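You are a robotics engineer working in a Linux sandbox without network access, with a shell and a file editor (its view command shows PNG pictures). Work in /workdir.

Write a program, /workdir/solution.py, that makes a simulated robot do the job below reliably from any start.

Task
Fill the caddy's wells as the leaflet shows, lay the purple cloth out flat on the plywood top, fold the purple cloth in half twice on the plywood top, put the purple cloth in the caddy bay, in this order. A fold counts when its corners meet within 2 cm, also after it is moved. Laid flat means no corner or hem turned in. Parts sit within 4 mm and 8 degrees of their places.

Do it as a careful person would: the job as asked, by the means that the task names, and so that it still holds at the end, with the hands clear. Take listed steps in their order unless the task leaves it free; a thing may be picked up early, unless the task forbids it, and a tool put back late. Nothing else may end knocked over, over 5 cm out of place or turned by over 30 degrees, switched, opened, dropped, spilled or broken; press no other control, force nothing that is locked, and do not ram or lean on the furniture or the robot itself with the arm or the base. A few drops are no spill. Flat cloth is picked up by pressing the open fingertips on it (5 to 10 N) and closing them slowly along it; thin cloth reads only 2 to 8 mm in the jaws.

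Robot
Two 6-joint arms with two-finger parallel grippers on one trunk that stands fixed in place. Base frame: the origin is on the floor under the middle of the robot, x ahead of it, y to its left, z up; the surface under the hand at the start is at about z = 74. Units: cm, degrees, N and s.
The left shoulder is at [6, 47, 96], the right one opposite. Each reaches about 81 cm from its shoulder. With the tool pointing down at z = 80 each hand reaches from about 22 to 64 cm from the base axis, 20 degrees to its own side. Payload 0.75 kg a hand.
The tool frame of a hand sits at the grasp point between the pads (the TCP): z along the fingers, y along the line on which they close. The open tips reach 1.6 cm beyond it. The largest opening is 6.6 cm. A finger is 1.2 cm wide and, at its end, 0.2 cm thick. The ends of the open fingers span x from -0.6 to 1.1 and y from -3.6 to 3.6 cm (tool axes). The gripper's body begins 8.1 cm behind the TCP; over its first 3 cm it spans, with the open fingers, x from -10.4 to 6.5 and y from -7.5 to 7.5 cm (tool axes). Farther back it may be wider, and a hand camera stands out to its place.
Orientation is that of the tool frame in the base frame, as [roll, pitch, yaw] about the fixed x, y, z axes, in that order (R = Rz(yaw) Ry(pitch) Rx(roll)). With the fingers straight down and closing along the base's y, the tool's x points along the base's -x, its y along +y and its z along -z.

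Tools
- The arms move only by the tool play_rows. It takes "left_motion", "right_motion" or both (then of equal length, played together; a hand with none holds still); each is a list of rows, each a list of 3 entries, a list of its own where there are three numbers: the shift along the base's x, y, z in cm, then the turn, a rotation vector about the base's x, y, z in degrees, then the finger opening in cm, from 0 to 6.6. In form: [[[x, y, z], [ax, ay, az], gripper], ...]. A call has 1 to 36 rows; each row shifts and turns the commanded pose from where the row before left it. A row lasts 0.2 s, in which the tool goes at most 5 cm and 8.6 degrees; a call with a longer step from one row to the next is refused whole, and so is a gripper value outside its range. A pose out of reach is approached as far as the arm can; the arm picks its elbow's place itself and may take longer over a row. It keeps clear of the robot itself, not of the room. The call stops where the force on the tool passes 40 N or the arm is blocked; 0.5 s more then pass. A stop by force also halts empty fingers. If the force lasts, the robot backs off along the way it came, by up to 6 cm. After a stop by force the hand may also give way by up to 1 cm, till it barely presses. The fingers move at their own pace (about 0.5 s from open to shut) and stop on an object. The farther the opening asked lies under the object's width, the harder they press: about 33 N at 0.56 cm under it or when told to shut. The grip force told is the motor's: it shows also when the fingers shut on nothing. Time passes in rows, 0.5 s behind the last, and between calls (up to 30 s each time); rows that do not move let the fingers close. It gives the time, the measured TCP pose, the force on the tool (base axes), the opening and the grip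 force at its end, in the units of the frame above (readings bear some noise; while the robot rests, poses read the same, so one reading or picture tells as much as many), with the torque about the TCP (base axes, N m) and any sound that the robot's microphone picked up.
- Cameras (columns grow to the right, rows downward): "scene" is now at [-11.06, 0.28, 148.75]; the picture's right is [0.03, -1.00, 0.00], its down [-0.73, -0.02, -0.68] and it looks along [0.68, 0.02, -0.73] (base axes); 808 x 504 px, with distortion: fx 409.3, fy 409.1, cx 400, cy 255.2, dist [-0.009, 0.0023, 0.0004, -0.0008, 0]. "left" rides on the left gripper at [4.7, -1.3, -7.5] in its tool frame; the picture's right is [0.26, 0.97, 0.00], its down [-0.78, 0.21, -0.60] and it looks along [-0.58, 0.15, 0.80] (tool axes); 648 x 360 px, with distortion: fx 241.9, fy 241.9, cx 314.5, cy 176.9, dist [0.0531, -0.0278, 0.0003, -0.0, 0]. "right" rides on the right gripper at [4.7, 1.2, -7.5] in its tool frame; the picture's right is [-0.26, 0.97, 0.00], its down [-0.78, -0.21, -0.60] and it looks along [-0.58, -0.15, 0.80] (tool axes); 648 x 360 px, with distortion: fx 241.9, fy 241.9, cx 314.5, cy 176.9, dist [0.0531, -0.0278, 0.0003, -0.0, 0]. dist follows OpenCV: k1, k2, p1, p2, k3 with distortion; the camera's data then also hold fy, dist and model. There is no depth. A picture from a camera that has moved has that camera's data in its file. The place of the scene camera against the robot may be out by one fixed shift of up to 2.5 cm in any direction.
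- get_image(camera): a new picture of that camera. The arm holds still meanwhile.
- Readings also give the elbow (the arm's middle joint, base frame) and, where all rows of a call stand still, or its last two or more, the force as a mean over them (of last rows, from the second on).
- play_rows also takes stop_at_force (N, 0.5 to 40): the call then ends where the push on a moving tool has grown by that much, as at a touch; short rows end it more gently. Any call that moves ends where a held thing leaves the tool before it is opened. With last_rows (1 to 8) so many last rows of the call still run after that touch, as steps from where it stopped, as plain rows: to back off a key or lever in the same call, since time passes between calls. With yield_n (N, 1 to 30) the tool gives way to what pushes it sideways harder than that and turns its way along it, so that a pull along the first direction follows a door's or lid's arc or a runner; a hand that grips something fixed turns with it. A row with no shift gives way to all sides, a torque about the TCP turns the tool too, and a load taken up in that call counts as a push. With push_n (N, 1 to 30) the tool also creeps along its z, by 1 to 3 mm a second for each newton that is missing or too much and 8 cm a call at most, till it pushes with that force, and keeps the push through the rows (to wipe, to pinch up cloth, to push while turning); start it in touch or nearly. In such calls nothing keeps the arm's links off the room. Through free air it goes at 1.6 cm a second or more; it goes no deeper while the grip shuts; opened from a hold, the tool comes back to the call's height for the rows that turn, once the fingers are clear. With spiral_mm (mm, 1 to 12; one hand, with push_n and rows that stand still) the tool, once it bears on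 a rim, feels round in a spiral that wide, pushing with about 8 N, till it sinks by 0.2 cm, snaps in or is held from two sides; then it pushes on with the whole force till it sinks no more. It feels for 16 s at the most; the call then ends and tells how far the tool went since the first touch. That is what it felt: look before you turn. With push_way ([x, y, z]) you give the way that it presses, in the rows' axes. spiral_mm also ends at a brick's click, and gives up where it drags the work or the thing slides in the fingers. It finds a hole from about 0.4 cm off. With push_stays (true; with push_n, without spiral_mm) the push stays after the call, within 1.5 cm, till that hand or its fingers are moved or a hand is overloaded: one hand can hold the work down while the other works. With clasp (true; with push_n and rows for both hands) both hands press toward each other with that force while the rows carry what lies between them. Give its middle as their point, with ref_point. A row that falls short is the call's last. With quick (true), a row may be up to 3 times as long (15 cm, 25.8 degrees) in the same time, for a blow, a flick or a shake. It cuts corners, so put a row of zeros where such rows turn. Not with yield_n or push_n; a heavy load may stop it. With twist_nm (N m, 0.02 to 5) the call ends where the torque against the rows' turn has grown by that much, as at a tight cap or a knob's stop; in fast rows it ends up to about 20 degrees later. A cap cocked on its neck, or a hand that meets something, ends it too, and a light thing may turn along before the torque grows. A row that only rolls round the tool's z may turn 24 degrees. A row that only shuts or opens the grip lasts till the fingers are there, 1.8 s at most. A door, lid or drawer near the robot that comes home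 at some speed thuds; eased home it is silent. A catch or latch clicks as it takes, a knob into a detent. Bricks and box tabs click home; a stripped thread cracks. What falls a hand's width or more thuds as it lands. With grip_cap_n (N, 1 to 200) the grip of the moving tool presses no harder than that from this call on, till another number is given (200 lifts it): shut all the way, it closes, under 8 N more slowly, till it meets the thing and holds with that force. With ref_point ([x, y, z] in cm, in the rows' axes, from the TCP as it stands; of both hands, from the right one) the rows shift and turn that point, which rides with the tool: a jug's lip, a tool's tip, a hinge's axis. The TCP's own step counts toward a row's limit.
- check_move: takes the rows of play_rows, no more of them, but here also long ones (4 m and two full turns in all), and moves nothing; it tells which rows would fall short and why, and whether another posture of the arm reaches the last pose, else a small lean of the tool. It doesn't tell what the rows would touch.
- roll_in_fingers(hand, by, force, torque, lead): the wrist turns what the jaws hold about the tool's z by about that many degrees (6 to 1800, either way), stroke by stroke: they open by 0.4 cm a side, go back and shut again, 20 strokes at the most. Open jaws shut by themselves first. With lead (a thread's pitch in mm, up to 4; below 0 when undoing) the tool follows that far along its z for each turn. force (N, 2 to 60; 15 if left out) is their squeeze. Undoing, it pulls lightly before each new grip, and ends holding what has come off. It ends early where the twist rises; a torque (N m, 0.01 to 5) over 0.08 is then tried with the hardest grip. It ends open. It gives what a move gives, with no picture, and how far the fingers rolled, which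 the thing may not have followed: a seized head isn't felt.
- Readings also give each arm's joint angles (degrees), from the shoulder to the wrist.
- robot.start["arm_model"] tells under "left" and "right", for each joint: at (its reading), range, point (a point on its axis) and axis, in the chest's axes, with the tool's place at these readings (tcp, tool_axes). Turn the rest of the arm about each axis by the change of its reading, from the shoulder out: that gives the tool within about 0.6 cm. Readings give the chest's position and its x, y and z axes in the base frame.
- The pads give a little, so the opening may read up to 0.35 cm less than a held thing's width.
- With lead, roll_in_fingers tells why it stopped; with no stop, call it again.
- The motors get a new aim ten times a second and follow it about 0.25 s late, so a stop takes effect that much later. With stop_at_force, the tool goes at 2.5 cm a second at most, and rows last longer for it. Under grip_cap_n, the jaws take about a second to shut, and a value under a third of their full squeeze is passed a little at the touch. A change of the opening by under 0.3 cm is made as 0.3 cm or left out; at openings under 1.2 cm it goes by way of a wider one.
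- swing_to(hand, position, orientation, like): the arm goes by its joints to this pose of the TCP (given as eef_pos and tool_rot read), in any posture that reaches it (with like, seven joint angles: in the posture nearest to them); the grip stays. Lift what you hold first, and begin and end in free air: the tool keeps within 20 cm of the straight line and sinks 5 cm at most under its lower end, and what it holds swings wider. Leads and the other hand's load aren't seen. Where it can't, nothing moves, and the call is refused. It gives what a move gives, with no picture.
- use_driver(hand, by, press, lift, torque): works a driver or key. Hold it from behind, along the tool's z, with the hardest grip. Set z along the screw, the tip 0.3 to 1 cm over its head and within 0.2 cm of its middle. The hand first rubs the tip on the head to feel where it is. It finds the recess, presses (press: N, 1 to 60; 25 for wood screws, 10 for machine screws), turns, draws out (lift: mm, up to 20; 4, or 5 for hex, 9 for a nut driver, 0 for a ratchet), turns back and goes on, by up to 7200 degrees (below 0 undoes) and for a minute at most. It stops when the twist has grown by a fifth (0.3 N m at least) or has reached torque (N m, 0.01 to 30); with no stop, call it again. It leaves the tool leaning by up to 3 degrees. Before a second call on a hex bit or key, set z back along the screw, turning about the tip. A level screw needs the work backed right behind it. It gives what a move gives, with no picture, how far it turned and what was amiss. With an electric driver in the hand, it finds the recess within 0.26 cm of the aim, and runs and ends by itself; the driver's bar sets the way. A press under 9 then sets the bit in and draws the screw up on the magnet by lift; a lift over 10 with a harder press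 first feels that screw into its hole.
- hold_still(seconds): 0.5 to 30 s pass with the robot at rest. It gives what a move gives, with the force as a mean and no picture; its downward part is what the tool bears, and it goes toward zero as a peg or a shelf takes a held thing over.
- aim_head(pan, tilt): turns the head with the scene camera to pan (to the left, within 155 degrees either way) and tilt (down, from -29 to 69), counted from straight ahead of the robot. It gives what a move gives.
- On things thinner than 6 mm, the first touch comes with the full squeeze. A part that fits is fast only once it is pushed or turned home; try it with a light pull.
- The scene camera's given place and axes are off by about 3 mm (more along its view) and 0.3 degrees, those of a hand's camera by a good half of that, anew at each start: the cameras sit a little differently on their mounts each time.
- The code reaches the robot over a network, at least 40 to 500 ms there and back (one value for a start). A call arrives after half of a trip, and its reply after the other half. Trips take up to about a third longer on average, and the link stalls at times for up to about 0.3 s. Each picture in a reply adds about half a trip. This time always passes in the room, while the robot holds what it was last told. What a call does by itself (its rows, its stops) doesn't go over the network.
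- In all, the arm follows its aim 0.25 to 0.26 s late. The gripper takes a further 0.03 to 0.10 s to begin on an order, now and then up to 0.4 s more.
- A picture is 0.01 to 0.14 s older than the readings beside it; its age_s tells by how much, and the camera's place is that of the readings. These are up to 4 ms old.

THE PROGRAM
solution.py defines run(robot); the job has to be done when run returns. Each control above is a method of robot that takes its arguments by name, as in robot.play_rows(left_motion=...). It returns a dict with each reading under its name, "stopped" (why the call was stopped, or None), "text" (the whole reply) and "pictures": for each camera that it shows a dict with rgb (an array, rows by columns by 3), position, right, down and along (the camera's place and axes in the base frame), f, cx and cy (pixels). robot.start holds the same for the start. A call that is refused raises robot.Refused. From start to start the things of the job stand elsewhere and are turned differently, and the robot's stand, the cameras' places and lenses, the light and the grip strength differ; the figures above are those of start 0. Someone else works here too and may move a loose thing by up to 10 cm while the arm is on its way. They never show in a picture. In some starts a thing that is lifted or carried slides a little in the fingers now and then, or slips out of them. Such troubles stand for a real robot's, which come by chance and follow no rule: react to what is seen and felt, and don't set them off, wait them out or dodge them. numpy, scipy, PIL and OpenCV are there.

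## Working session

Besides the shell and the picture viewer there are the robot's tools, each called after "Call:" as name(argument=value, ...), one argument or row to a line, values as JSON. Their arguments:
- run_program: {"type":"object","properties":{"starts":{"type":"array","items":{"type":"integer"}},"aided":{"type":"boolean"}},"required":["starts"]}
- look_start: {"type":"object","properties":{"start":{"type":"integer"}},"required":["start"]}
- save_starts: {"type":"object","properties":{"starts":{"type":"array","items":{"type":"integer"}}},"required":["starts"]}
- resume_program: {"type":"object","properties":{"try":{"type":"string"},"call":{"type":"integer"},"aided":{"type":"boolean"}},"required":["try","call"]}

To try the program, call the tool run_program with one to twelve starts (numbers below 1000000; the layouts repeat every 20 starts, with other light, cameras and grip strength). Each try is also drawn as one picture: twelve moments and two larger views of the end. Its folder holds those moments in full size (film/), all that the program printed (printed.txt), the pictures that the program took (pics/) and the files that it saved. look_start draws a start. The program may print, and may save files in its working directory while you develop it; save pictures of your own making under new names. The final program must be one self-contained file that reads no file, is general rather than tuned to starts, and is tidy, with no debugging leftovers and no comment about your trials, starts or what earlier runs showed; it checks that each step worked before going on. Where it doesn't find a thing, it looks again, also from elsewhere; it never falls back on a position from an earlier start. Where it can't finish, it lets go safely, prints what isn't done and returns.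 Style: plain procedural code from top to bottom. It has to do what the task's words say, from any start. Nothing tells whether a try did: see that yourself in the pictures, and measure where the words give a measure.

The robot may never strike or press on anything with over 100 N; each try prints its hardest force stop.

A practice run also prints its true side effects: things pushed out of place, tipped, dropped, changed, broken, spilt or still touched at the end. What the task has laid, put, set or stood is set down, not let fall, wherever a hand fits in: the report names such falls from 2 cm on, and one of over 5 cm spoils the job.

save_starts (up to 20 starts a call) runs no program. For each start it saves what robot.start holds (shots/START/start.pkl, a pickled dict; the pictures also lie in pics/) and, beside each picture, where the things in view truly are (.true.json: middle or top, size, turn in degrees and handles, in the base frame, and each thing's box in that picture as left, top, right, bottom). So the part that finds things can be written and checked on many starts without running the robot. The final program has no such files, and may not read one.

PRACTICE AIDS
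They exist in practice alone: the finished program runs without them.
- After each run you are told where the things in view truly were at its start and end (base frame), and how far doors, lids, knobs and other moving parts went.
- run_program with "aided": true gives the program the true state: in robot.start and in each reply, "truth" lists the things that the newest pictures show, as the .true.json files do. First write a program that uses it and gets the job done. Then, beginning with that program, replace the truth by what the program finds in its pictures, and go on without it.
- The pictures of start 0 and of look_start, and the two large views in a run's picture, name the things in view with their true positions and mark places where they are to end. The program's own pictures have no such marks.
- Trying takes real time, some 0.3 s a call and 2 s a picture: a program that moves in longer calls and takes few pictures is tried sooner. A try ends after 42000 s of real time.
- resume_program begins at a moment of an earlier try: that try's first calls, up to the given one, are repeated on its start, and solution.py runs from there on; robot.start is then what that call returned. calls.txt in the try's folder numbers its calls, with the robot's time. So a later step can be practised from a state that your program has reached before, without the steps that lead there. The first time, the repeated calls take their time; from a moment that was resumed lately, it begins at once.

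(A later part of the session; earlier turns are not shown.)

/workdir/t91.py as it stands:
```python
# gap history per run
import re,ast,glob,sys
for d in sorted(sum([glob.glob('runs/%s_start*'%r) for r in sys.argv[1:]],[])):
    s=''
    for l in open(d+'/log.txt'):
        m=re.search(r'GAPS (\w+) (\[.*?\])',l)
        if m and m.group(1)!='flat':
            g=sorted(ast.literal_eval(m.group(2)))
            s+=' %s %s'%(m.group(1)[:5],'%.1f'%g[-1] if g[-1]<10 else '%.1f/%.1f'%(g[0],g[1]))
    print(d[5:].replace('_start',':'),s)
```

Call:
run_program(
  starts=[152,153,154,155,156,157,158,159,160,161,162,163],
  aided=true,
)

```text
start 152: the program ran to its end; ended at 802 s after 374 calls; force stops 0; side effects: none; picture: runs/045_start152/film.png
truly, at the start (base frame, cm): wax tin middle [32.9, -47.6, 76.4], turned -18.0 degrees; pocket lube can middle [62.8, -32.0, 79.6], turned -22.0 degrees; tyre sealant bottle middle [39.6, -37.3, 78.6], turned 20.0 degrees; chrome polish bottle middle [47.2, -54.3, 78.9], turned -101.0 degrees; visor spray bottle middle [53.8, -36.8, 79.0], turned 116.0 degrees; touch-up paint bottle middle [52.0, -30.3, 77.4], turned 163.0 degrees; spare bulb case middle [53.5, -50.6, 76.9], turned 64.0 degrees; purple cloth middle [46.9, 21.9, 76.5], its own corners [[42.8, 20.6, 74.1], [48.3, 16.3, 74.1], [42.2, 22.2, 74.1], [49.3, 33.0, 74.1]], 21% lying open; plywood top top [61.0, -5.0, 74.0], turned -90.0 degrees; caddy bay top [39.6, -15.0, 74.4], turned -90.0 degrees; care kit caddy middle [46.0, -15.0, 75.5], turned -90.0 degrees
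truly, at the end (base frame, cm): wax tin middle [58.8, -8.6, 76.8], turned -33.0 degrees; pocket lube can middle [59.2, -15.7, 80.0], turned -6.0 degrees; tyre sealant bottle middle [59.3, -22.3, 79.0], turned 90.0 degrees; chrome polish bottle middle [52.7, -8.2, 79.3], turned -90.0 degrees; visor spray bottle middle [52.9, -14.1, 79.4], turned 41.0 degrees; touch-up paint bottle middle [52.8, -18.8, 77.8], turned -137.0 degrees; spare bulb case middle [52.8, -23.1, 77.3], turned 90.0 degrees; purple cloth middle [39.5, -14.8, 74.8], its own corners [[32.5, -8.1, 75.2], [32.3, -7.7, 75.1], [32.3, -7.7, 74.5], [33.1, -8.0, 74.5]], 27% lying open; plywood top top [61.0, -5.0, 74.0], turned -90.0 degrees; caddy bay top [39.6, -14.9, 74.4], turned -90.0 degrees
Done.

start 153: the program ran to its end; ended at 742 s after 358 calls; force stops 0; side effects: none; picture: runs/045_start153/film.png
truly, at the start (base frame, cm): wax tin middle [55.2, -46.1, 76.4], turned 157.0 degrees; pocket lube can middle [58.0, -32.4, 79.6], turned -39.0 degrees; tyre sealant bottle middle [46.1, -50.7, 78.6], turned -141.0 degrees; chrome polish bottle middle [45.6, -37.2, 78.9], turned 173.0 degrees; visor spray bottle middle [37.9, -30.5, 79.0], turned 116.0 degrees; touch-up paint bottle middle [40.0, -50.5, 77.4], turned -121.0 degrees; spare bulb case middle [34.8, -41.4, 76.9], turned -62.0 degrees; purple cloth middle [53.1, 22.3, 76.1], its own corners [[47.9, 19.9, 74.1], [54.4, 11.6, 74.1], [47.4, 22.5, 77.8], [58.9, 34.5, 74.2]], 22% lying open; plywood top top [61.0, -5.0, 74.0], turned -90.0 degrees; caddy bay top [39.6, -15.0, 74.4], turned -90.0 degrees; care kit caddy middle [46.0, -15.0, 75.5], turned -90.0 degrees
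truly, at the end (base frame, cm): wax tin middle [58.9, -8.7, 76.8], turned -128.0 degrees; pocket lube can middle [59.2, -15.8, 80.0], turned -25.0 degrees; tyre sealant bottle middle [59.2, -22.3, 79.0], turned 91.0 degrees; chrome polish bottle middle [52.6, -8.2, 79.3], turned 91.0 degrees; visor spray bottle middle [52.7, -14.2, 79.4], turned 176.0 degrees; touch-up paint bottle middle [52.8, -18.9, 77.8], turned -47.0 degrees; spare bulb case middle [52.8, -23.1, 77.3], turned -89.0 degrees; purple cloth middle [39.3, -15.1, 74.8], its own corners [[32.8, -7.3, 75.0], [32.5, -8.5, 75.1], [33.1, -7.5, 74.6], [32.8, -7.6, 74.7]], 27% lying open; plywood top top [61.0, -5.0, 74.0], turned -90.0 degrees; caddy bay top [39.6, -15.0, 74.4], turned -90.0 degrees
Done.

start 154: the program ran to its end; ended at 1400 s after 631 calls; force stops 0; side effects: none; picture: runs/045_start154/film.png
truly, at the start (base frame, cm): wax tin middle [38.1, -29.2, 76.4], turned -86.0 degrees; pocket lube can middle [67.7, -15.8, 79.6], turned -152.0 degrees; tyre sealant bottle middle [35.8, -20.9, 78.6], turned -5.0 degrees; chrome polish bottle middle [47.1, -25.3, 78.9], turned -21.0 degrees; visor spray bottle middle [43.5, -41.8, 79.0], turned 27.0 degrees; touch-up paint bottle middle [53.7, -27.8, 77.4], turned 153.0 degrees; spare bulb case middle [62.6, -31.8, 76.9], turned 59.0 degrees; purple cloth middle [48.6, 28.3, 75.6], its own corners [[44.6, 28.3, 74.1], [47.7, 19.1, 74.1], [42.1, 28.6, 74.1], [57.6, 41.9, 74.4]], 26% lying open; plywood top top [61.0, 5.0, 74.0], turned -90.0 degrees; caddy bay top [39.6, -5.0, 74.4], turned -90.0 degrees; care kit caddy middle [46.0, -5.0, 75.5], turned -90.0 degrees
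truly, at the end (base frame, cm): wax tin middle [58.9, 1.4, 76.8], turned -175.0 degrees; pocket lube can middle [59.4, -5.7, 80.0], turned -137.0 degrees; tyre sealant bottle middle [59.2, -12.2, 79.0], turned 0.0 degrees; chrome polish bottle middle [52.8, 2.0, 79.3], turned -89.0 degrees; visor spray bottle middle [52.9, -4.2, 79.4], turned 42.0 degrees; touch-up paint bottle middle [52.9, -8.8, 77.8], turned -157.0 degrees; spare bulb case middle [52.9, -12.9, 77.3], turned 89.0 degrees; purple cloth middle [39.1, -4.7, 75.3], its own corners [[33.4, 3.3, 74.5], [32.7, 1.5, 75.0], [32.8, 2.5, 74.9], [35.9, 3.3, 74.5]], 23% lying open; plywood top top [61.0, 5.0, 74.0], turned -90.0 degrees; caddy bay top [39.7, -4.9, 74.4], turned -90.0 degrees
Done.

start 155: the program ran to its end; ended at 1048 s after 495 calls; force stops 0; side effects: none; picture: runs/045_start155/film.png
truly, at the start (base frame, cm): wax tin middle [23.5, -53.4, 76.4], turned 83.0 degrees; pocket lube can middle [28.8, -39.9, 79.6], turned -173.0 degrees; tyre sealant bottle middle [49.7, -50.3, 78.6], turned 140.0 degrees; chrome polish bottle middle [44.2, -39.8, 78.9], turned -99.0 degrees; visor spray bottle middle [51.2, -35.8, 79.0], turned 10.0 degrees; touch-up paint bottle middle [27.0, -30.3, 77.4], turned -88.0 degrees; spare bulb case middle [55.4, -43.7, 76.9], turned -121.0 degrees; purple cloth middle [36.0, 13.9, 76.1], its own corners [[31.0, 13.5, 74.1], [34.5, 4.4, 74.1], [29.8, 14.0, 76.4], [45.8, 21.8, 74.1]], 19% lying open; plywood top top [51.0, -5.0, 74.0], turned -90.0 degrees; caddy bay top [29.6, -15.0, 74.4], turned -90.0 degrees; care kit caddy middle [36.0, -15.0, 75.5], turned -90.0 degrees; leaflet middle [71.9, -16.2, 87.3], turned -87.0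 degrees
truly, at the end (base frame, cm): wax tin middle [48.9, -8.6, 76.8], turned -131.0 degrees; pocket lube can middle [49.3, -15.7, 80.0], turned -162.0 degrees; tyre sealant bottle middle [49.3, -22.2, 79.0], turned -91.0 degrees; chrome polish bottle middle [42.6, -8.1, 79.3], turned -90.0 degrees; visor spray bottle middle [42.9, -14.0, 79.4], turned -65.0 degrees; touch-up paint bottle middle [42.9, -18.7, 77.8], turned -43.0 degrees; spare bulb case middle [42.8, -23.1, 77.3], turned -90.0 degrees; purple cloth middle [31.8, -15.2, 74.9], its own corners [[25.3, -8.1, 74.7], [25.2, -8.4, 74.6], [25.1, -8.3, 76.6], [27.0, -9.8, 75.8]], 27% lying open; plywood top top [51.0, -5.0, 74.0], turned -90.0 degrees; caddy bay top [29.7, -14.9, 74.4], turned -90.0 degrees
Done.

start 156: the program ran to its end; ended at 956 s after 481 calls; force stops 0; side effects: none; picture: runs/045_start156/film.png
truly, at the start (base frame, cm): wax tin middle [28.7, -21.1, 76.4], turned 107.0 degrees; pocket lube can middle [51.3, -24.0, 79.6], turned -177.0 degrees; tyre sealant bottle middle [51.9, -35.5, 78.6], turned -85.0 degrees; chrome polish bottle middle [66.4, -29.6, 78.9], turned 19.0 degrees; visor spray bottle middle [39.4, -26.8, 79.0], turned 172.0 degrees; touch-up paint bottle middle [61.7, -23.7, 77.4], turned -70.0 degrees; spare bulb case middle [39.8, -35.7, 76.9], turned 91.0 degrees; purple cloth middle [48.1, 30.4, 75.6], its own corners [[44.8, 30.8, 74.1], [45.9, 19.6, 74.1], [41.3, 26.2, 74.6], [58.2, 41.1, 74.1]], 26% lying open; plywood top top [56.0, 5.0, 74.0], turned -90.0 degrees; caddy bay top [34.6, -5.0, 74.4], turned -90.0 degrees; care kit caddy middle [41.0, -5.0, 75.5], turned -90.0 degrees
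truly, at the end (base frame, cm): wax tin middle [53.9, 1.5, 76.8], turned 61.0 degrees; pocket lube can middle [54.4, -5.6, 80.0], turned -163.0 degrees; tyre sealant bottle middle [54.1, -12.2, 79.0], turned -1.0 degrees; chrome polish bottle middle [47.7, 2.0, 79.3], turned 89.0 degrees; visor spray bottle middle [47.8, -4.0, 79.4], turned -131.0 degrees; touch-up paint bottle middle [47.9, -8.6, 77.8], turned -25.0 degrees; spare bulb case middle [47.8, -12.9, 77.3], turned 90.0 degrees; purple cloth middle [34.4, -4.2, 74.9], its own corners [[27.5, 3.0, 74.9], [27.5, 3.3, 74.7], [27.7, 3.4, 74.5], [27.9, 2.2, 75.0]], 27% lying open; plywood top top [56.0, 5.0, 74.0], turned -90.0 degrees; caddy bay top [34.7, -4.7, 74.4], turned -90.0 degrees
Done.

start 157: the program ran to its end; ended at 1532 s after 619 calls; force stops 0; side effects: none; picture: runs/045_start157/film.png
truly, at the start (base frame, cm): wax tin middle [42.2, -42.9, 76.4], turned -150.0 degrees; pocket lube can middle [56.7, -42.7, 79.6], turned -146.0 degrees; tyre sealant bottle middle [36.6, -27.1, 78.6], turned -162.0 degrees; chrome polish bottle middle [76.3, -35.7, 78.9], turned -2.0 degrees; visor spray bottle middle [59.5, -27.8, 79.0], turned 173.0 degrees; touch-up paint bottle middle [48.6, -23.7, 77.4], turned 178.0 degrees; spare bulb case middle [65.2, -35.0, 76.9], turned 164.0 degrees; purple cloth middle [47.9, 20.8, 76.0], its own corners [[43.1, 20.3, 74.1], [46.3, 9.6, 74.3], [41.8, 19.6, 77.4], [55.8, 31.4, 74.3]], 22% lying open; plywood top top [66.0, 0.0, 74.0], turned -90.0 degrees; caddy bay top [44.6, -10.0, 74.4], turned -90.0 degrees; care kit caddy middle [51.0, -10.0, 75.5], turned -90.0 degrees
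truly, at the end (base frame, cm): wax tin middle [63.8, -3.7, 76.8], turned 0.0 degrees; pocket lube can middle [64.2, -10.8, 80.0], turned -101.0 degrees; tyre sealant bottle middle [64.2, -17.2, 79.0], turned -89.0 degrees; chrome polish bottle middle [57.5, -3.3, 79.3], turned 90.0 degrees; visor spray bottle middle [57.9, -9.3, 79.4], turned -141.0 degrees; touch-up paint bottle middle [57.9, -13.8, 77.8], turned -151.0 degrees; spare bulb case middle [57.9, -18.0, 77.3], turned 90.0 degrees; purple cloth middle [44.2, -10.0, 74.9], its own corners [[37.8, -3.8, 77.6], [38.6, -4.5, 76.7], [37.8, -2.5, 74.8], [38.0, -2.5, 74.5]], 27% lying open; plywood top top [66.0, 0.0, 74.0], turned -90.0 degrees; caddy bay top [44.6, -10.0, 74.4], turned -90.0 degrees
Done.

start 158: the program ran to its end; ended at 624 s after 335 calls; force stops 0; side effects: none; picture: runs/045_start158/film.png
truly, at the start (base frame, cm): wax tin middle [36.2, -29.8, 76.4], turned 157.0 degrees; pocket lube can middle [59.9, -31.0, 79.6], turned 56.0 degrees; tyre sealant bottle middle [30.1, -38.7, 78.6], turned -171.0 degrees; chrome polish bottle middle [46.1, -25.4, 78.9], turned 155.0 degrees; visor spray bottle middle [40.3, -46.6, 79.0], turned 10.0 degrees; touch-up paint bottle middle [51.7, -42.7, 77.4], turned -109.0 degrees; spare bulb case middle [26.8, -28.5, 76.9], turned -141.0 degrees; purple cloth middle [43.3, 26.2, 76.3], its own corners [[39.0, 26.8, 74.1], [43.6, 17.8, 74.1], [36.3, 22.4, 78.3], [51.3, 37.2, 74.1]], 22% lying open; plywood top top [56.0, 0.0, 74.0], turned -90.0 degrees; caddy bay top [34.6, -10.0, 74.4], turned -90.0 degrees; care kit caddy middle [41.0, -10.0, 75.5], turned -90.0 degrees
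truly, at the end (base frame, cm): wax tin middle [53.8, -3.7, 76.8], turned -143.0 degrees; pocket lube can middle [54.3, -10.7, 80.0], turned 69.0 degrees; tyre sealant bottle middle [54.1, -17.3, 79.0], turned -90.0 degrees; chrome polish bottle middle [47.5, -3.3, 79.3], turned 90.0 degrees; visor spray bottle middle [48.0, -9.1, 79.4], turned -49.0 degrees; touch-up paint bottle middle [47.7, -13.8, 77.8], turned -34.0 degrees; spare bulb case middle [47.8, -18.1, 77.3], turned -90.0 degrees; purple cloth middle [34.6, -10.2, 74.8], its own corners [[27.8, -3.3, 75.2], [29.5, -4.6, 74.5], [27.7, -3.0, 74.8], [27.8, -2.9, 75.1]], 25% lying open; plywood top top [56.0, 0.0, 74.0], turned -90.0 degrees; caddy bay top [34.7, -10.0, 74.4], turned -90.0 degrees
Done.

start 159: the program ran to its end; ended at 599 s after 321 calls; force stops 0; side effects: none; picture: runs/045_start159/film.png
truly, at the start (base frame, cm): wax tin middle [40.8, -35.6, 76.4], turned 159.0 degrees; pocket lube can middle [64.7, -28.5, 79.6], turned -28.0 degrees; tyre sealant bottle middle [56.4, -22.0, 78.6], turned 84.0 degrees; chrome polish bottle middle [51.8, -33.2, 78.9], turned 70.0 degrees; visor spray bottle middle [39.7, -26.7, 79.0], turned 175.0 degrees; touch-up paint bottle middle [66.3, -18.8, 77.4], turned -43.0 degrees; spare bulb case middle [61.7, -40.8, 76.9], turned 148.0 degrees; purple cloth middle [51.8, 28.7, 76.2], its own corners [[47.2, 27.0, 74.1], [53.7, 18.8, 74.1], [46.0, 26.1, 78.3], [56.6, 40.1, 74.1]], 19% lying open; plywood top top [61.0, 5.0, 74.0], turned -90.0 degrees; caddy bay top [39.6, -5.0, 74.4], turned -90.0 degrees; care kit caddy middle [46.0, -5.0, 75.5], turned -90.0 degrees
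truly, at the end (base frame, cm): wax tin middle [58.8, 1.4, 76.8], turned 113.0 degrees; pocket lube can middle [59.2, -5.8, 80.0], turned -14.0 degrees; tyre sealant bottle middle [59.3, -12.3, 79.0], turned 180.0 degrees; chrome polish bottle middle [52.5, 1.7, 79.3], turned 90.0 degrees; visor spray bottle middle [52.7, -4.2, 79.4], turned -125.0 degrees; touch-up paint bottle middle [52.7, -8.9, 77.8], turned 2.0 degrees; spare bulb case middle [52.7, -13.2, 77.3], turned 90.0 degrees; purple cloth middle [39.7, -5.0, 74.8], its own corners [[32.6, 1.5, 75.8], [33.5, 2.3, 74.5], [33.1, 2.4, 74.7], [32.7, 2.1, 75.2]], 27% lying open; plywood top top [61.0, 5.0, 74.0], turned -90.0 degrees; caddy bay top [39.6, -5.0, 74.4], turned -90.0 degrees
Done.

start 160: the program ran to its end; ended at 1539 s after 667 calls; force stops 1, the hardest at 40 N; side effects: none; picture: runs/045_start160/film.png
truly, at the start (base frame, cm): wax tin middle [55.3, -43.1, 76.4], turned 98.0 degrees; pocket lube can middle [37.5, -25.8, 79.6], turned -174.0 degrees; tyre sealant bottle middle [45.8, -27.6, 78.6], turned 15.0 degrees; chrome polish bottle middle [60.4, -29.5, 78.9], turned -147.0 degrees; visor spray bottle middle [39.7, -39.2, 79.0], turned 44.0 degrees; touch-up paint bottle middle [24.1, -35.3, 77.4], turned 37.0 degrees; spare bulb case middle [54.1, -33.9, 76.9], turned -157.0 degrees; purple cloth middle [45.9, 27.6, 75.6], its own corners [[41.9, 27.5, 74.1], [43.1, 16.3, 74.1], [39.7, 25.5, 74.1], [56.3, 39.9, 74.6]], 29% lying open; plywood top top [56.0, 0.0, 74.0], turned -90.0 degrees; caddy bay top [34.6, -10.0, 74.4], turned -90.0 degrees; care kit caddy middle [41.0, -10.0, 75.5], turned -90.0 degrees
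truly, at the end (base frame, cm): wax tin middle [53.8, -3.7, 76.8], turned 143.0 degrees; pocket lube can middle [54.1, -10.8, 80.0], turned -177.0 degrees; tyre sealant bottle middle [54.0, -17.3, 79.0], turned 88.0 degrees; chrome polish bottle middle [47.5, -3.3, 79.3], turned -90.0 degrees; visor spray bottle middle [47.7, -9.1, 79.4], turned -28.0 degrees; touch-up paint bottle middle [47.8, -13.8, 77.8], turned 109.0 degrees; spare bulb case middle [47.8, -18.2, 77.3], turned -90.0 degrees; purple cloth middle [34.4, -9.8, 75.0], its own corners [[27.8, -2.2, 74.5], [27.5, -2.6, 74.5], [27.7, -3.0, 75.1], [28.1, -3.7, 75.7]], 26% lying open; plywood top top [56.0, 0.0, 74.0], turned -90.0 degrees; caddy bay top [34.5, -9.9, 74.4], turned -90.0 degrees
Done.

start 161: the program ran to its end; ended at 788 s after 387 calls; force stops 0; side effects: none; picture: runs/045_start161/film.png
truly, at the start (base frame, cm): wax tin middle [49.6, -29.5, 76.4], turned -86.0 degrees; pocket lube can middle [69.6, -33.7, 79.6], turned -148.0 degrees; tyre sealant bottle middle [36.4, -26.4, 78.6], turned -109.0 degrees; chrome polish bottle middle [53.6, -41.4, 78.9], turned -84.0 degrees; visor spray bottle middle [41.5, -46.8, 79.0], turned -127.0 degrees; touch-up paint bottle middle [40.9, -34.1, 77.4], turned -115.0 degrees; spare bulb case middle [65.3, -26.2, 76.9], turned -170.0 degrees; purple cloth middle [45.6, 29.3, 76.3], its own corners [[40.9, 27.5, 74.1], [48.2, 20.4, 74.1], [40.1, 25.0, 78.2], [50.5, 41.7, 74.3]], 21% lying open; plywood top top [66.0, 0.0, 74.0], turned -90.0 degrees; caddy bay top [44.6, -10.0, 74.4], turned -90.0 degrees
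truly, at the end (base frame, cm): wax tin middle [64.0, -3.6, 76.8], turned 0.0 degrees; pocket lube can middle [64.4, -10.8, 80.0], turned -117.0 degrees; tyre sealant bottle middle [64.2, -17.3, 79.0], turned -90.0 degrees; chrome polish bottle middle [57.7, -3.2, 79.3], turned -90.0 degrees; visor spray bottle middle [58.0, -9.2, 79.4], turned -22.0 degrees; touch-up paint bottle middle [57.9, -13.9, 77.8], turned -70.0 degrees; spare bulb case middle [57.9, -18.2, 77.3], turned -90.0 degrees; purple cloth middle [44.3, -9.8, 74.8], its own corners [[37.5, -3.1, 75.0], [37.5, -2.8, 74.8], [37.4, -2.6, 74.7], [37.8, -2.6, 74.5]], 27% lying open; plywood top top [66.0, 0.0, 74.0], turned -90.0 degrees; caddy bay top [44.7, -10.0, 74.4], turned -90.0 degrees
Done.

start 162: the program ran to its end; ended at 752 s after 402 calls; force stops 0; side effects: none; picture: runs/045_start162/film.png
truly, at the start (base frame, cm): wax tin middle [60.1, -22.1, 76.4], turned 41.0 degrees; pocket lube can middle [63.3, -10.5, 79.6], turned -146.0 degrees; tyre sealant bottle middle [37.9, -22.1, 78.6], turned 34.0 degrees; chrome polish bottle middle [51.4, -28.2, 78.9], turned 168.0 degrees; visor spray bottle middle [44.4, -35.3, 79.0], turned 24.0 degrees; touch-up paint bottle middle [33.4, -30.0, 77.4], turned -111.0 degrees; spare bulb case middle [28.4, -26.4, 76.9], turned 8.0 degrees; purple cloth middle [45.5, 37.0, 76.0], its own corners [[40.5, 36.5, 74.1], [46.9, 29.7, 74.1], [47.5, 31.3, 77.4], [48.8, 49.8, 74.1]], 23% lying open; plywood top top [56.0, 10.0, 74.0], turned -90.0 degrees; caddy bay top [34.6, 0.0, 74.4], turned -90.0 degrees; care kit caddy middle [41.0, 0.0, 75.5], turned -90.0 degrees
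truly, at the end (base frame, cm): wax tin middle [53.9, 6.6, 76.8], turned 118.0 degrees; pocket lube can middle [54.4, -0.5, 80.0], turned -130.0 degrees; tyre sealant bottle middle [54.4, -7.0, 79.0], turned 1.0 degrees; chrome polish bottle middle [47.8, 7.0, 79.3], turned -90.0 degrees; visor spray bottle middle [47.8, 0.9, 79.4], turned 39.0 degrees; touch-up paint bottle middle [48.0, -3.6, 77.8], turned -80.0 degrees; spare bulb case middle [48.0, -7.8, 77.3], turned -89.0 degrees; purple cloth middle [34.5, 0.5, 74.8], its own corners [[27.8, 7.5, 75.2], [27.8, 7.8, 74.5], [27.6, 7.9, 74.7], [28.0, 7.8, 74.8]], 26% lying open; plywood top top [56.0, 10.0, 74.0], turned -90.0 degrees; caddy bay top [34.7, 0.1, 74.4], turned -90.0 degrees
Done.

start 163: the program ran to its end; ended at 665 s after 355 calls; force stops 0; side effects: none; picture: runs/045_start163/film.png
truly, at the start (base frame, cm): wax tin middle [57.4, -27.3, 76.4], turned 2.0 degrees; pocket lube can middle [41.8, -40.7, 79.6], turned 141.0 degrees; tyre sealant bottle middle [28.7, -23.2, 78.6], turned -77.0 degrees; chrome polish bottle middle [49.5, -27.8, 78.9], turned -168.0 degrees; visor spray bottle middle [26.0, -30.8, 79.0], turned -125.0 degrees; touch-up paint bottle middle [44.4, -20.7, 77.4], turned -94.0 degrees; spare bulb case middle [27.0, -37.5, 76.9], turned 156.0 degrees; purple cloth middle [39.1, 26.7, 76.2], its own corners [[34.0, 25.8, 74.1], [38.4, 16.9, 74.1], [33.3, 25.3, 77.5], [47.1, 34.4, 74.1]], 20% lying open; plywood top top [51.0, 5.0, 74.0], turned -90.0 degrees; caddy bay top [29.6, -5.0, 74.4], turned -90.0 degrees; care kit caddy middle [36.0, -5.0, 75.5], turned -90.0 degrees; leaflet middle [70.7, 2.0, 87.3], turned -83.0 degrees
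truly, at the end (base frame, cm): wax tin middle [48.7, 1.4, 76.8], turned -58.0 degrees; pocket lube can middle [49.2, -5.7, 80.0], turned 168.0 degrees; tyre sealant bottle middle [49.2, -12.2, 79.0], turned -1.0 degrees; chrome polish bottle middle [42.5, 1.7, 79.3], turned -91.0 degrees; visor spray bottle middle [42.9, -4.1, 79.4], turned 146.0 degrees; touch-up paint bottle middle [42.9, -8.8, 77.8], turned -49.0 degrees; spare bulb case middle [42.7, -13.2, 77.3], turned 91.0 degrees; purple cloth middle [29.3, -4.8, 74.9], its own corners [[24.0, 3.4, 74.5], [22.5, 1.7, 75.5], [22.6, 2.9, 74.9], [23.8, 3.2, 74.7]], 27% lying open; plywood top top [51.0, 5.0, 74.0], turned -90.0 degrees; caddy bay top [29.6, -5.0, 74.4], turned -90.0 degrees
Done.
```

```bash
cd /workdir && python3 t91.py 045; grep -h "SURVEY" runs/045_start*/log.txt /dev/null -H | sed 's/runs.045_start//; s/.log.txt//'
```

```text
045:152  surve 28.5/29.1 fold1 0.8/0.9 shove 0.8/0.8 fold2 1.4 turne 1.3 turne 1.3 shove 1.4 shove 1.4 bay 1.0 end 1.0
045:153  surve 28.8/29.1 fold1 0.3/0.5 shove 0.4/0.7 fold2 0.9 turne 1.2 turne 1.0 shove 1.2 bay 1.3 end 1.3
045:154  surve 29.1/29.4 surve 28.6/28.9 fold1 0.7/2.6 shove 0.9/2.6 fold2 2.7 turne 2.8 turne 3.0 shove 3.2 bay 3.7 end 3.7
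045:155  surve 29.1/29.2 fold1 0.2/2.0 shove 0.2/2.2 fold2 2.5 turne 2.3 turne 2.1 shove 2.1 bay 2.6 end 2.6
045:156  surve 28.9/29.2 fold1 0.6/0.6 shove 0.6/0.7 fold2 0.9 turne 0.9 turne 0.8 shove 1.4 shove 1.3 bay 1.3 end 1.3
045:157  surve 28.5/28.9 fold1 0.3/0.7 shove 0.2/0.7 fold2 3.1 turne 3.1 turne 3.2 shove 3.7 bay 3.4 end 3.4
045:158  surve 29.1/29.2 fold1 0.6/2.5 shove 0.7/2.5 shove 0.7/2.4 fold2 3.2 turne 3.1 turne 3.1 shove 3.0 bay 2.5 end 2.5
045:159  surve 28.8/29.1 fold1 0.5/0.5 shove 0.5/0.5 fold2 1.4 turne 1.3 turne 1.2 shove 1.3 shove 2.0 bay 1.8 end 1.8
045:160  surve 28.9/29.0 surve 28.9/29.0 surve 28.6/28.7 fold1 0.6/0.7 shove 0.6/1.1 fold2 1.7 turne 1.5 turne 1.6 shove 2.5 shove 2.1 bay 1.9 end 1.9
045:161  surve 29.2/29.5 fold1 0.5/0.8 shove 0.4/0.7 fold2 1.2 turne 0.9 turne 0.9 shove 0.9 shove 0.8 bay 0.8 end 0.8
045:162  surve 29.3/29.5 fold1 0.4/1.0 shove 0.4/1.0 fold2 1.1 turne 0.8 turne 0.8 shove 1.0 shove 0.9 bay 0.8 end 0.8
045:163  surve 28.5/29.2 fold1 0.4/0.7 shove 0.4/1.1 fold2 1.4 turne 1.4 turne 1.3 shove 1.3 bay 2.5 end 2.5
152:[273 576 694] SURVEY [109.17, 95.03, 103.27, 110.0] [29.43, 29.3]
153:[261 530 629] SURVEY [100.66, 93.11, 97.76, 98.23] [29.15, 29.65]
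154:[504 1116 1359] SURVEY [120.82, 99.1, 101.83, 101.59] [29.76, 29.78]
154:[534 1193 1447] SURVEY [100.6, 104.65, 99.19, 125.87] [29.33, 29.88]
155:[403 846 1008] SURVEY [106.39, 104.42, 100.05, 114.61] [29.67, 29.81]
156:[379 746 997] SURVEY [97.74, 98.23, 87.95, 92.89] [29.49, 29.65]
157:[524 1299 1762] SURVEY [113.65, 100.53, 94.09, 91.68] [29.37, 29.92]
158:[234 418 461] SURVEY [104.13, 97.5, 92.8, 87.26] [29.6, 29.64]
159:[219 394 472] SURVEY [112.48, 89.69, 85.53, 97.1] [29.53, 30.03]
160:[404 934 1294] SURVEY [140.35, 92.08, 92.34, 73.58] [29.73, 29.57]
160:[521 1200 1587] SURVEY [81.88, 116.56, 91.09, 89.44] [29.68, 29.99]
160:[563 1309 1700] SURVEY [99.71, 98.7, 87.01, 120.03] [29.79, 29.55]
161:[286 581 699] SURVEY [112.23, 105.3, 99.67, 106.14] [29.81, 29.77]
162:[299 552 637] SURVEY [92.58, 98.46, 98.9, 92.07] [29.88, 29.7]
163:[261 482 604] SURVEY [90.34, 89.31, 93.31, 95.69] [29.74, 29.0]
```

```bash
cd /workdir && cat t91.py t95.py; python3 t95.py 045
```

```text
# gap history per run
import re,ast,glob,sys
for d in sorted(sum([glob.glob('runs/%s_start*'%r) for r in sys.argv[1:]],[])):
    s=''
    for l in open(d+'/log.txt'):
        m=re.search(r'GAPS (\w+) (\[.*?\])',l)
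        if m and m.group(1)!='flat':
            g=sorted(ast.literal_eval(m.group(2)))
            s+=' %s %s'%(m.group(1)[:5],'%.1f'%g[-1] if g[-1]<10 else '%.1f/%.1f'%(g[0],g[1]))
    print(d[5:].replace('_start',':'),s)
# offsets of the layers in the packet (outward x = hems side, outward y = open end), by stage
import re,ast,glob,sys,numpy as np
from t71 import arr
out={}
for d in sorted(sum([glob.glob('runs/%s_start*'%r) for r in sys.argv[1:]],[])):
    try: L=open(d+'/log.txt').read().split('\n')
    except: continue
    st={}
    for l in L:
        if 'GAPS flat' in l:
            c=arr(l);m=c.mean(0);pos={('F' if c[i,0]>m[0] else 'N')+('L' if c[i,1]>m[1] else 'R'):i for i in range(4)};st={}
        elif 'GAPS fold2' in l: st['f2']=arr(l)
        elif 'GAPS end' in l: st['end']=arr(l)
    if len(st)==2 and len(pos)==4 and np.ptp(st['end'],axis=0).max()<5 and np.ptp(st['f2'],axis=0).max()<5:
        row=[]
        for k,s in (('f2',[1,-1,1]),('end',[-1,1,1])):
            c=st[k][[pos[p] for p in ('NR','FR','FL','NL')]]*s; c=c-c[:2].mean(0); out.setdefault(k,[]).append(c)
            row.append(' '.join('%4.1f,%4.1f,%4.1f|'%tuple(p) for p in c[[0,2,3]]))
        print(d[5:].replace('_start',':'),'ABCD'[pos['NL']],row[0],' => ',row[1],'%.1f'%max(np.linalg.norm(a-b) for a in c for b in c))
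for k,v in out.items(): print(k,np.mean(v,0).round(2).tolist(),np.std(v,0).round(2).tolist())
045:152 A -0.4,-0.3, 0.0|  0.3, 0.7, 0.7| -0.1, 0.8, 0.7|  =>  -0.4,-0.1, 0.0|  0.4, 0.2, 0.6|  0.2,-0.2, 0.7| 1.0
045:153 B -0.1, 0.0,-0.1|  0.0, 0.8, 0.3| -0.4, 0.5, 0.4|  =>  -0.2, 0.0,-0.1|  0.1, 0.2, 0.3|  0.4,-1.0, 0.4| 1.3
045:154 B  1.4,-0.1,-0.1|  0.9, 0.1, 0.3|  0.4,-0.1, 0.8|  =>   1.2, 0.0, 0.0|  1.8,-0.8, 0.4|  1.9,-1.8, 0.5| 3.7
045:155 C  0.1,-0.1,-0.1| -1.3,-0.6, 1.2| -0.2, 1.2, 2.0|  =>   0.1,-0.1,-0.1| -1.8,-1.5, 1.1|  0.2,-0.0, 1.9| 2.6
045:156 D  0.0, 0.1,-0.1|  0.0, 0.9, 0.2| -0.6, 0.6, 0.4|  =>  -0.1, 0.0,-0.1|  0.1,-0.4, 0.3| -0.3,-1.2, 0.4| 1.3
045:157 A -0.1, 0.0,-0.2| -0.9,-1.2, 2.1| -0.2,-0.3, 2.9|  =>  -0.1, 0.0,-0.2| -0.7,-2.0, 2.0|  0.1,-1.3, 2.9| 3.4
045:158 A -0.9,-0.9, 0.0|  0.9, 1.8, 0.4|  0.4, 1.9, 0.6|  =>  -0.9,-0.8,-0.2|  0.8, 0.9, 0.4|  0.8, 0.5, 0.5| 2.5
045:159 A -0.1,-0.0,-0.1|  0.5, 0.5, 0.5|  0.1, 0.2, 1.2|  =>  -0.2,-0.1,-0.1|  0.6,-0.2, 0.6|  0.7,-0.8, 1.2| 1.8
045:160 D -0.1, 0.2,-0.1| -0.2, 0.2, 0.5| -0.8,-0.1, 1.4|  =>  -0.2, 0.2, 0.0| -0.1,-0.6, 0.6| -0.5,-1.3, 1.2| 1.9
045:161 A -0.2, 0.0,-0.1|  0.0, 0.8, 0.2| -0.4, 0.9, 0.5|  =>  -0.2, 0.0,-0.1|  0.1,-0.2, 0.2|  0.1,-0.5, 0.4| 0.8
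045:162 A -0.2,-0.0,-0.1| -0.6, 0.6, 0.0| -0.9, 0.6, 0.3|  =>  -0.1,-0.1,-0.1| -0.3,-0.1, 0.2| -0.1,-0.4, 0.6| 0.8
045:163 B -0.1, 0.0,-0.1|  0.4, 1.2, 0.3|  0.2, 0.5, 0.9|  =>  -0.1, 0.1,-0.1|  1.3,-0.4, 0.3|  1.4,-1.6, 0.9| 2.5
f2 [[-0.06, -0.1, -0.09], [0.06, 0.1, 0.09], [0.0, 0.48, 0.56], [-0.21, 0.55, 1.0]] [[0.48, 0.26, 0.06], [0.48, 0.26, 0.06], [0.66, 0.77, 0.53], [0.4, 0.6, 0.73]]
end [[-0.09, -0.07, -0.08], [0.09, 0.07, 0.08], [0.21, -0.41, 0.6], [0.42, -0.8, 0.98]] [[0.47, 0.24, 0.05], [0.47, 0.24, 0.05], [0.89, 0.75, 0.5], [0.67, 0.65, 0.74]]
```

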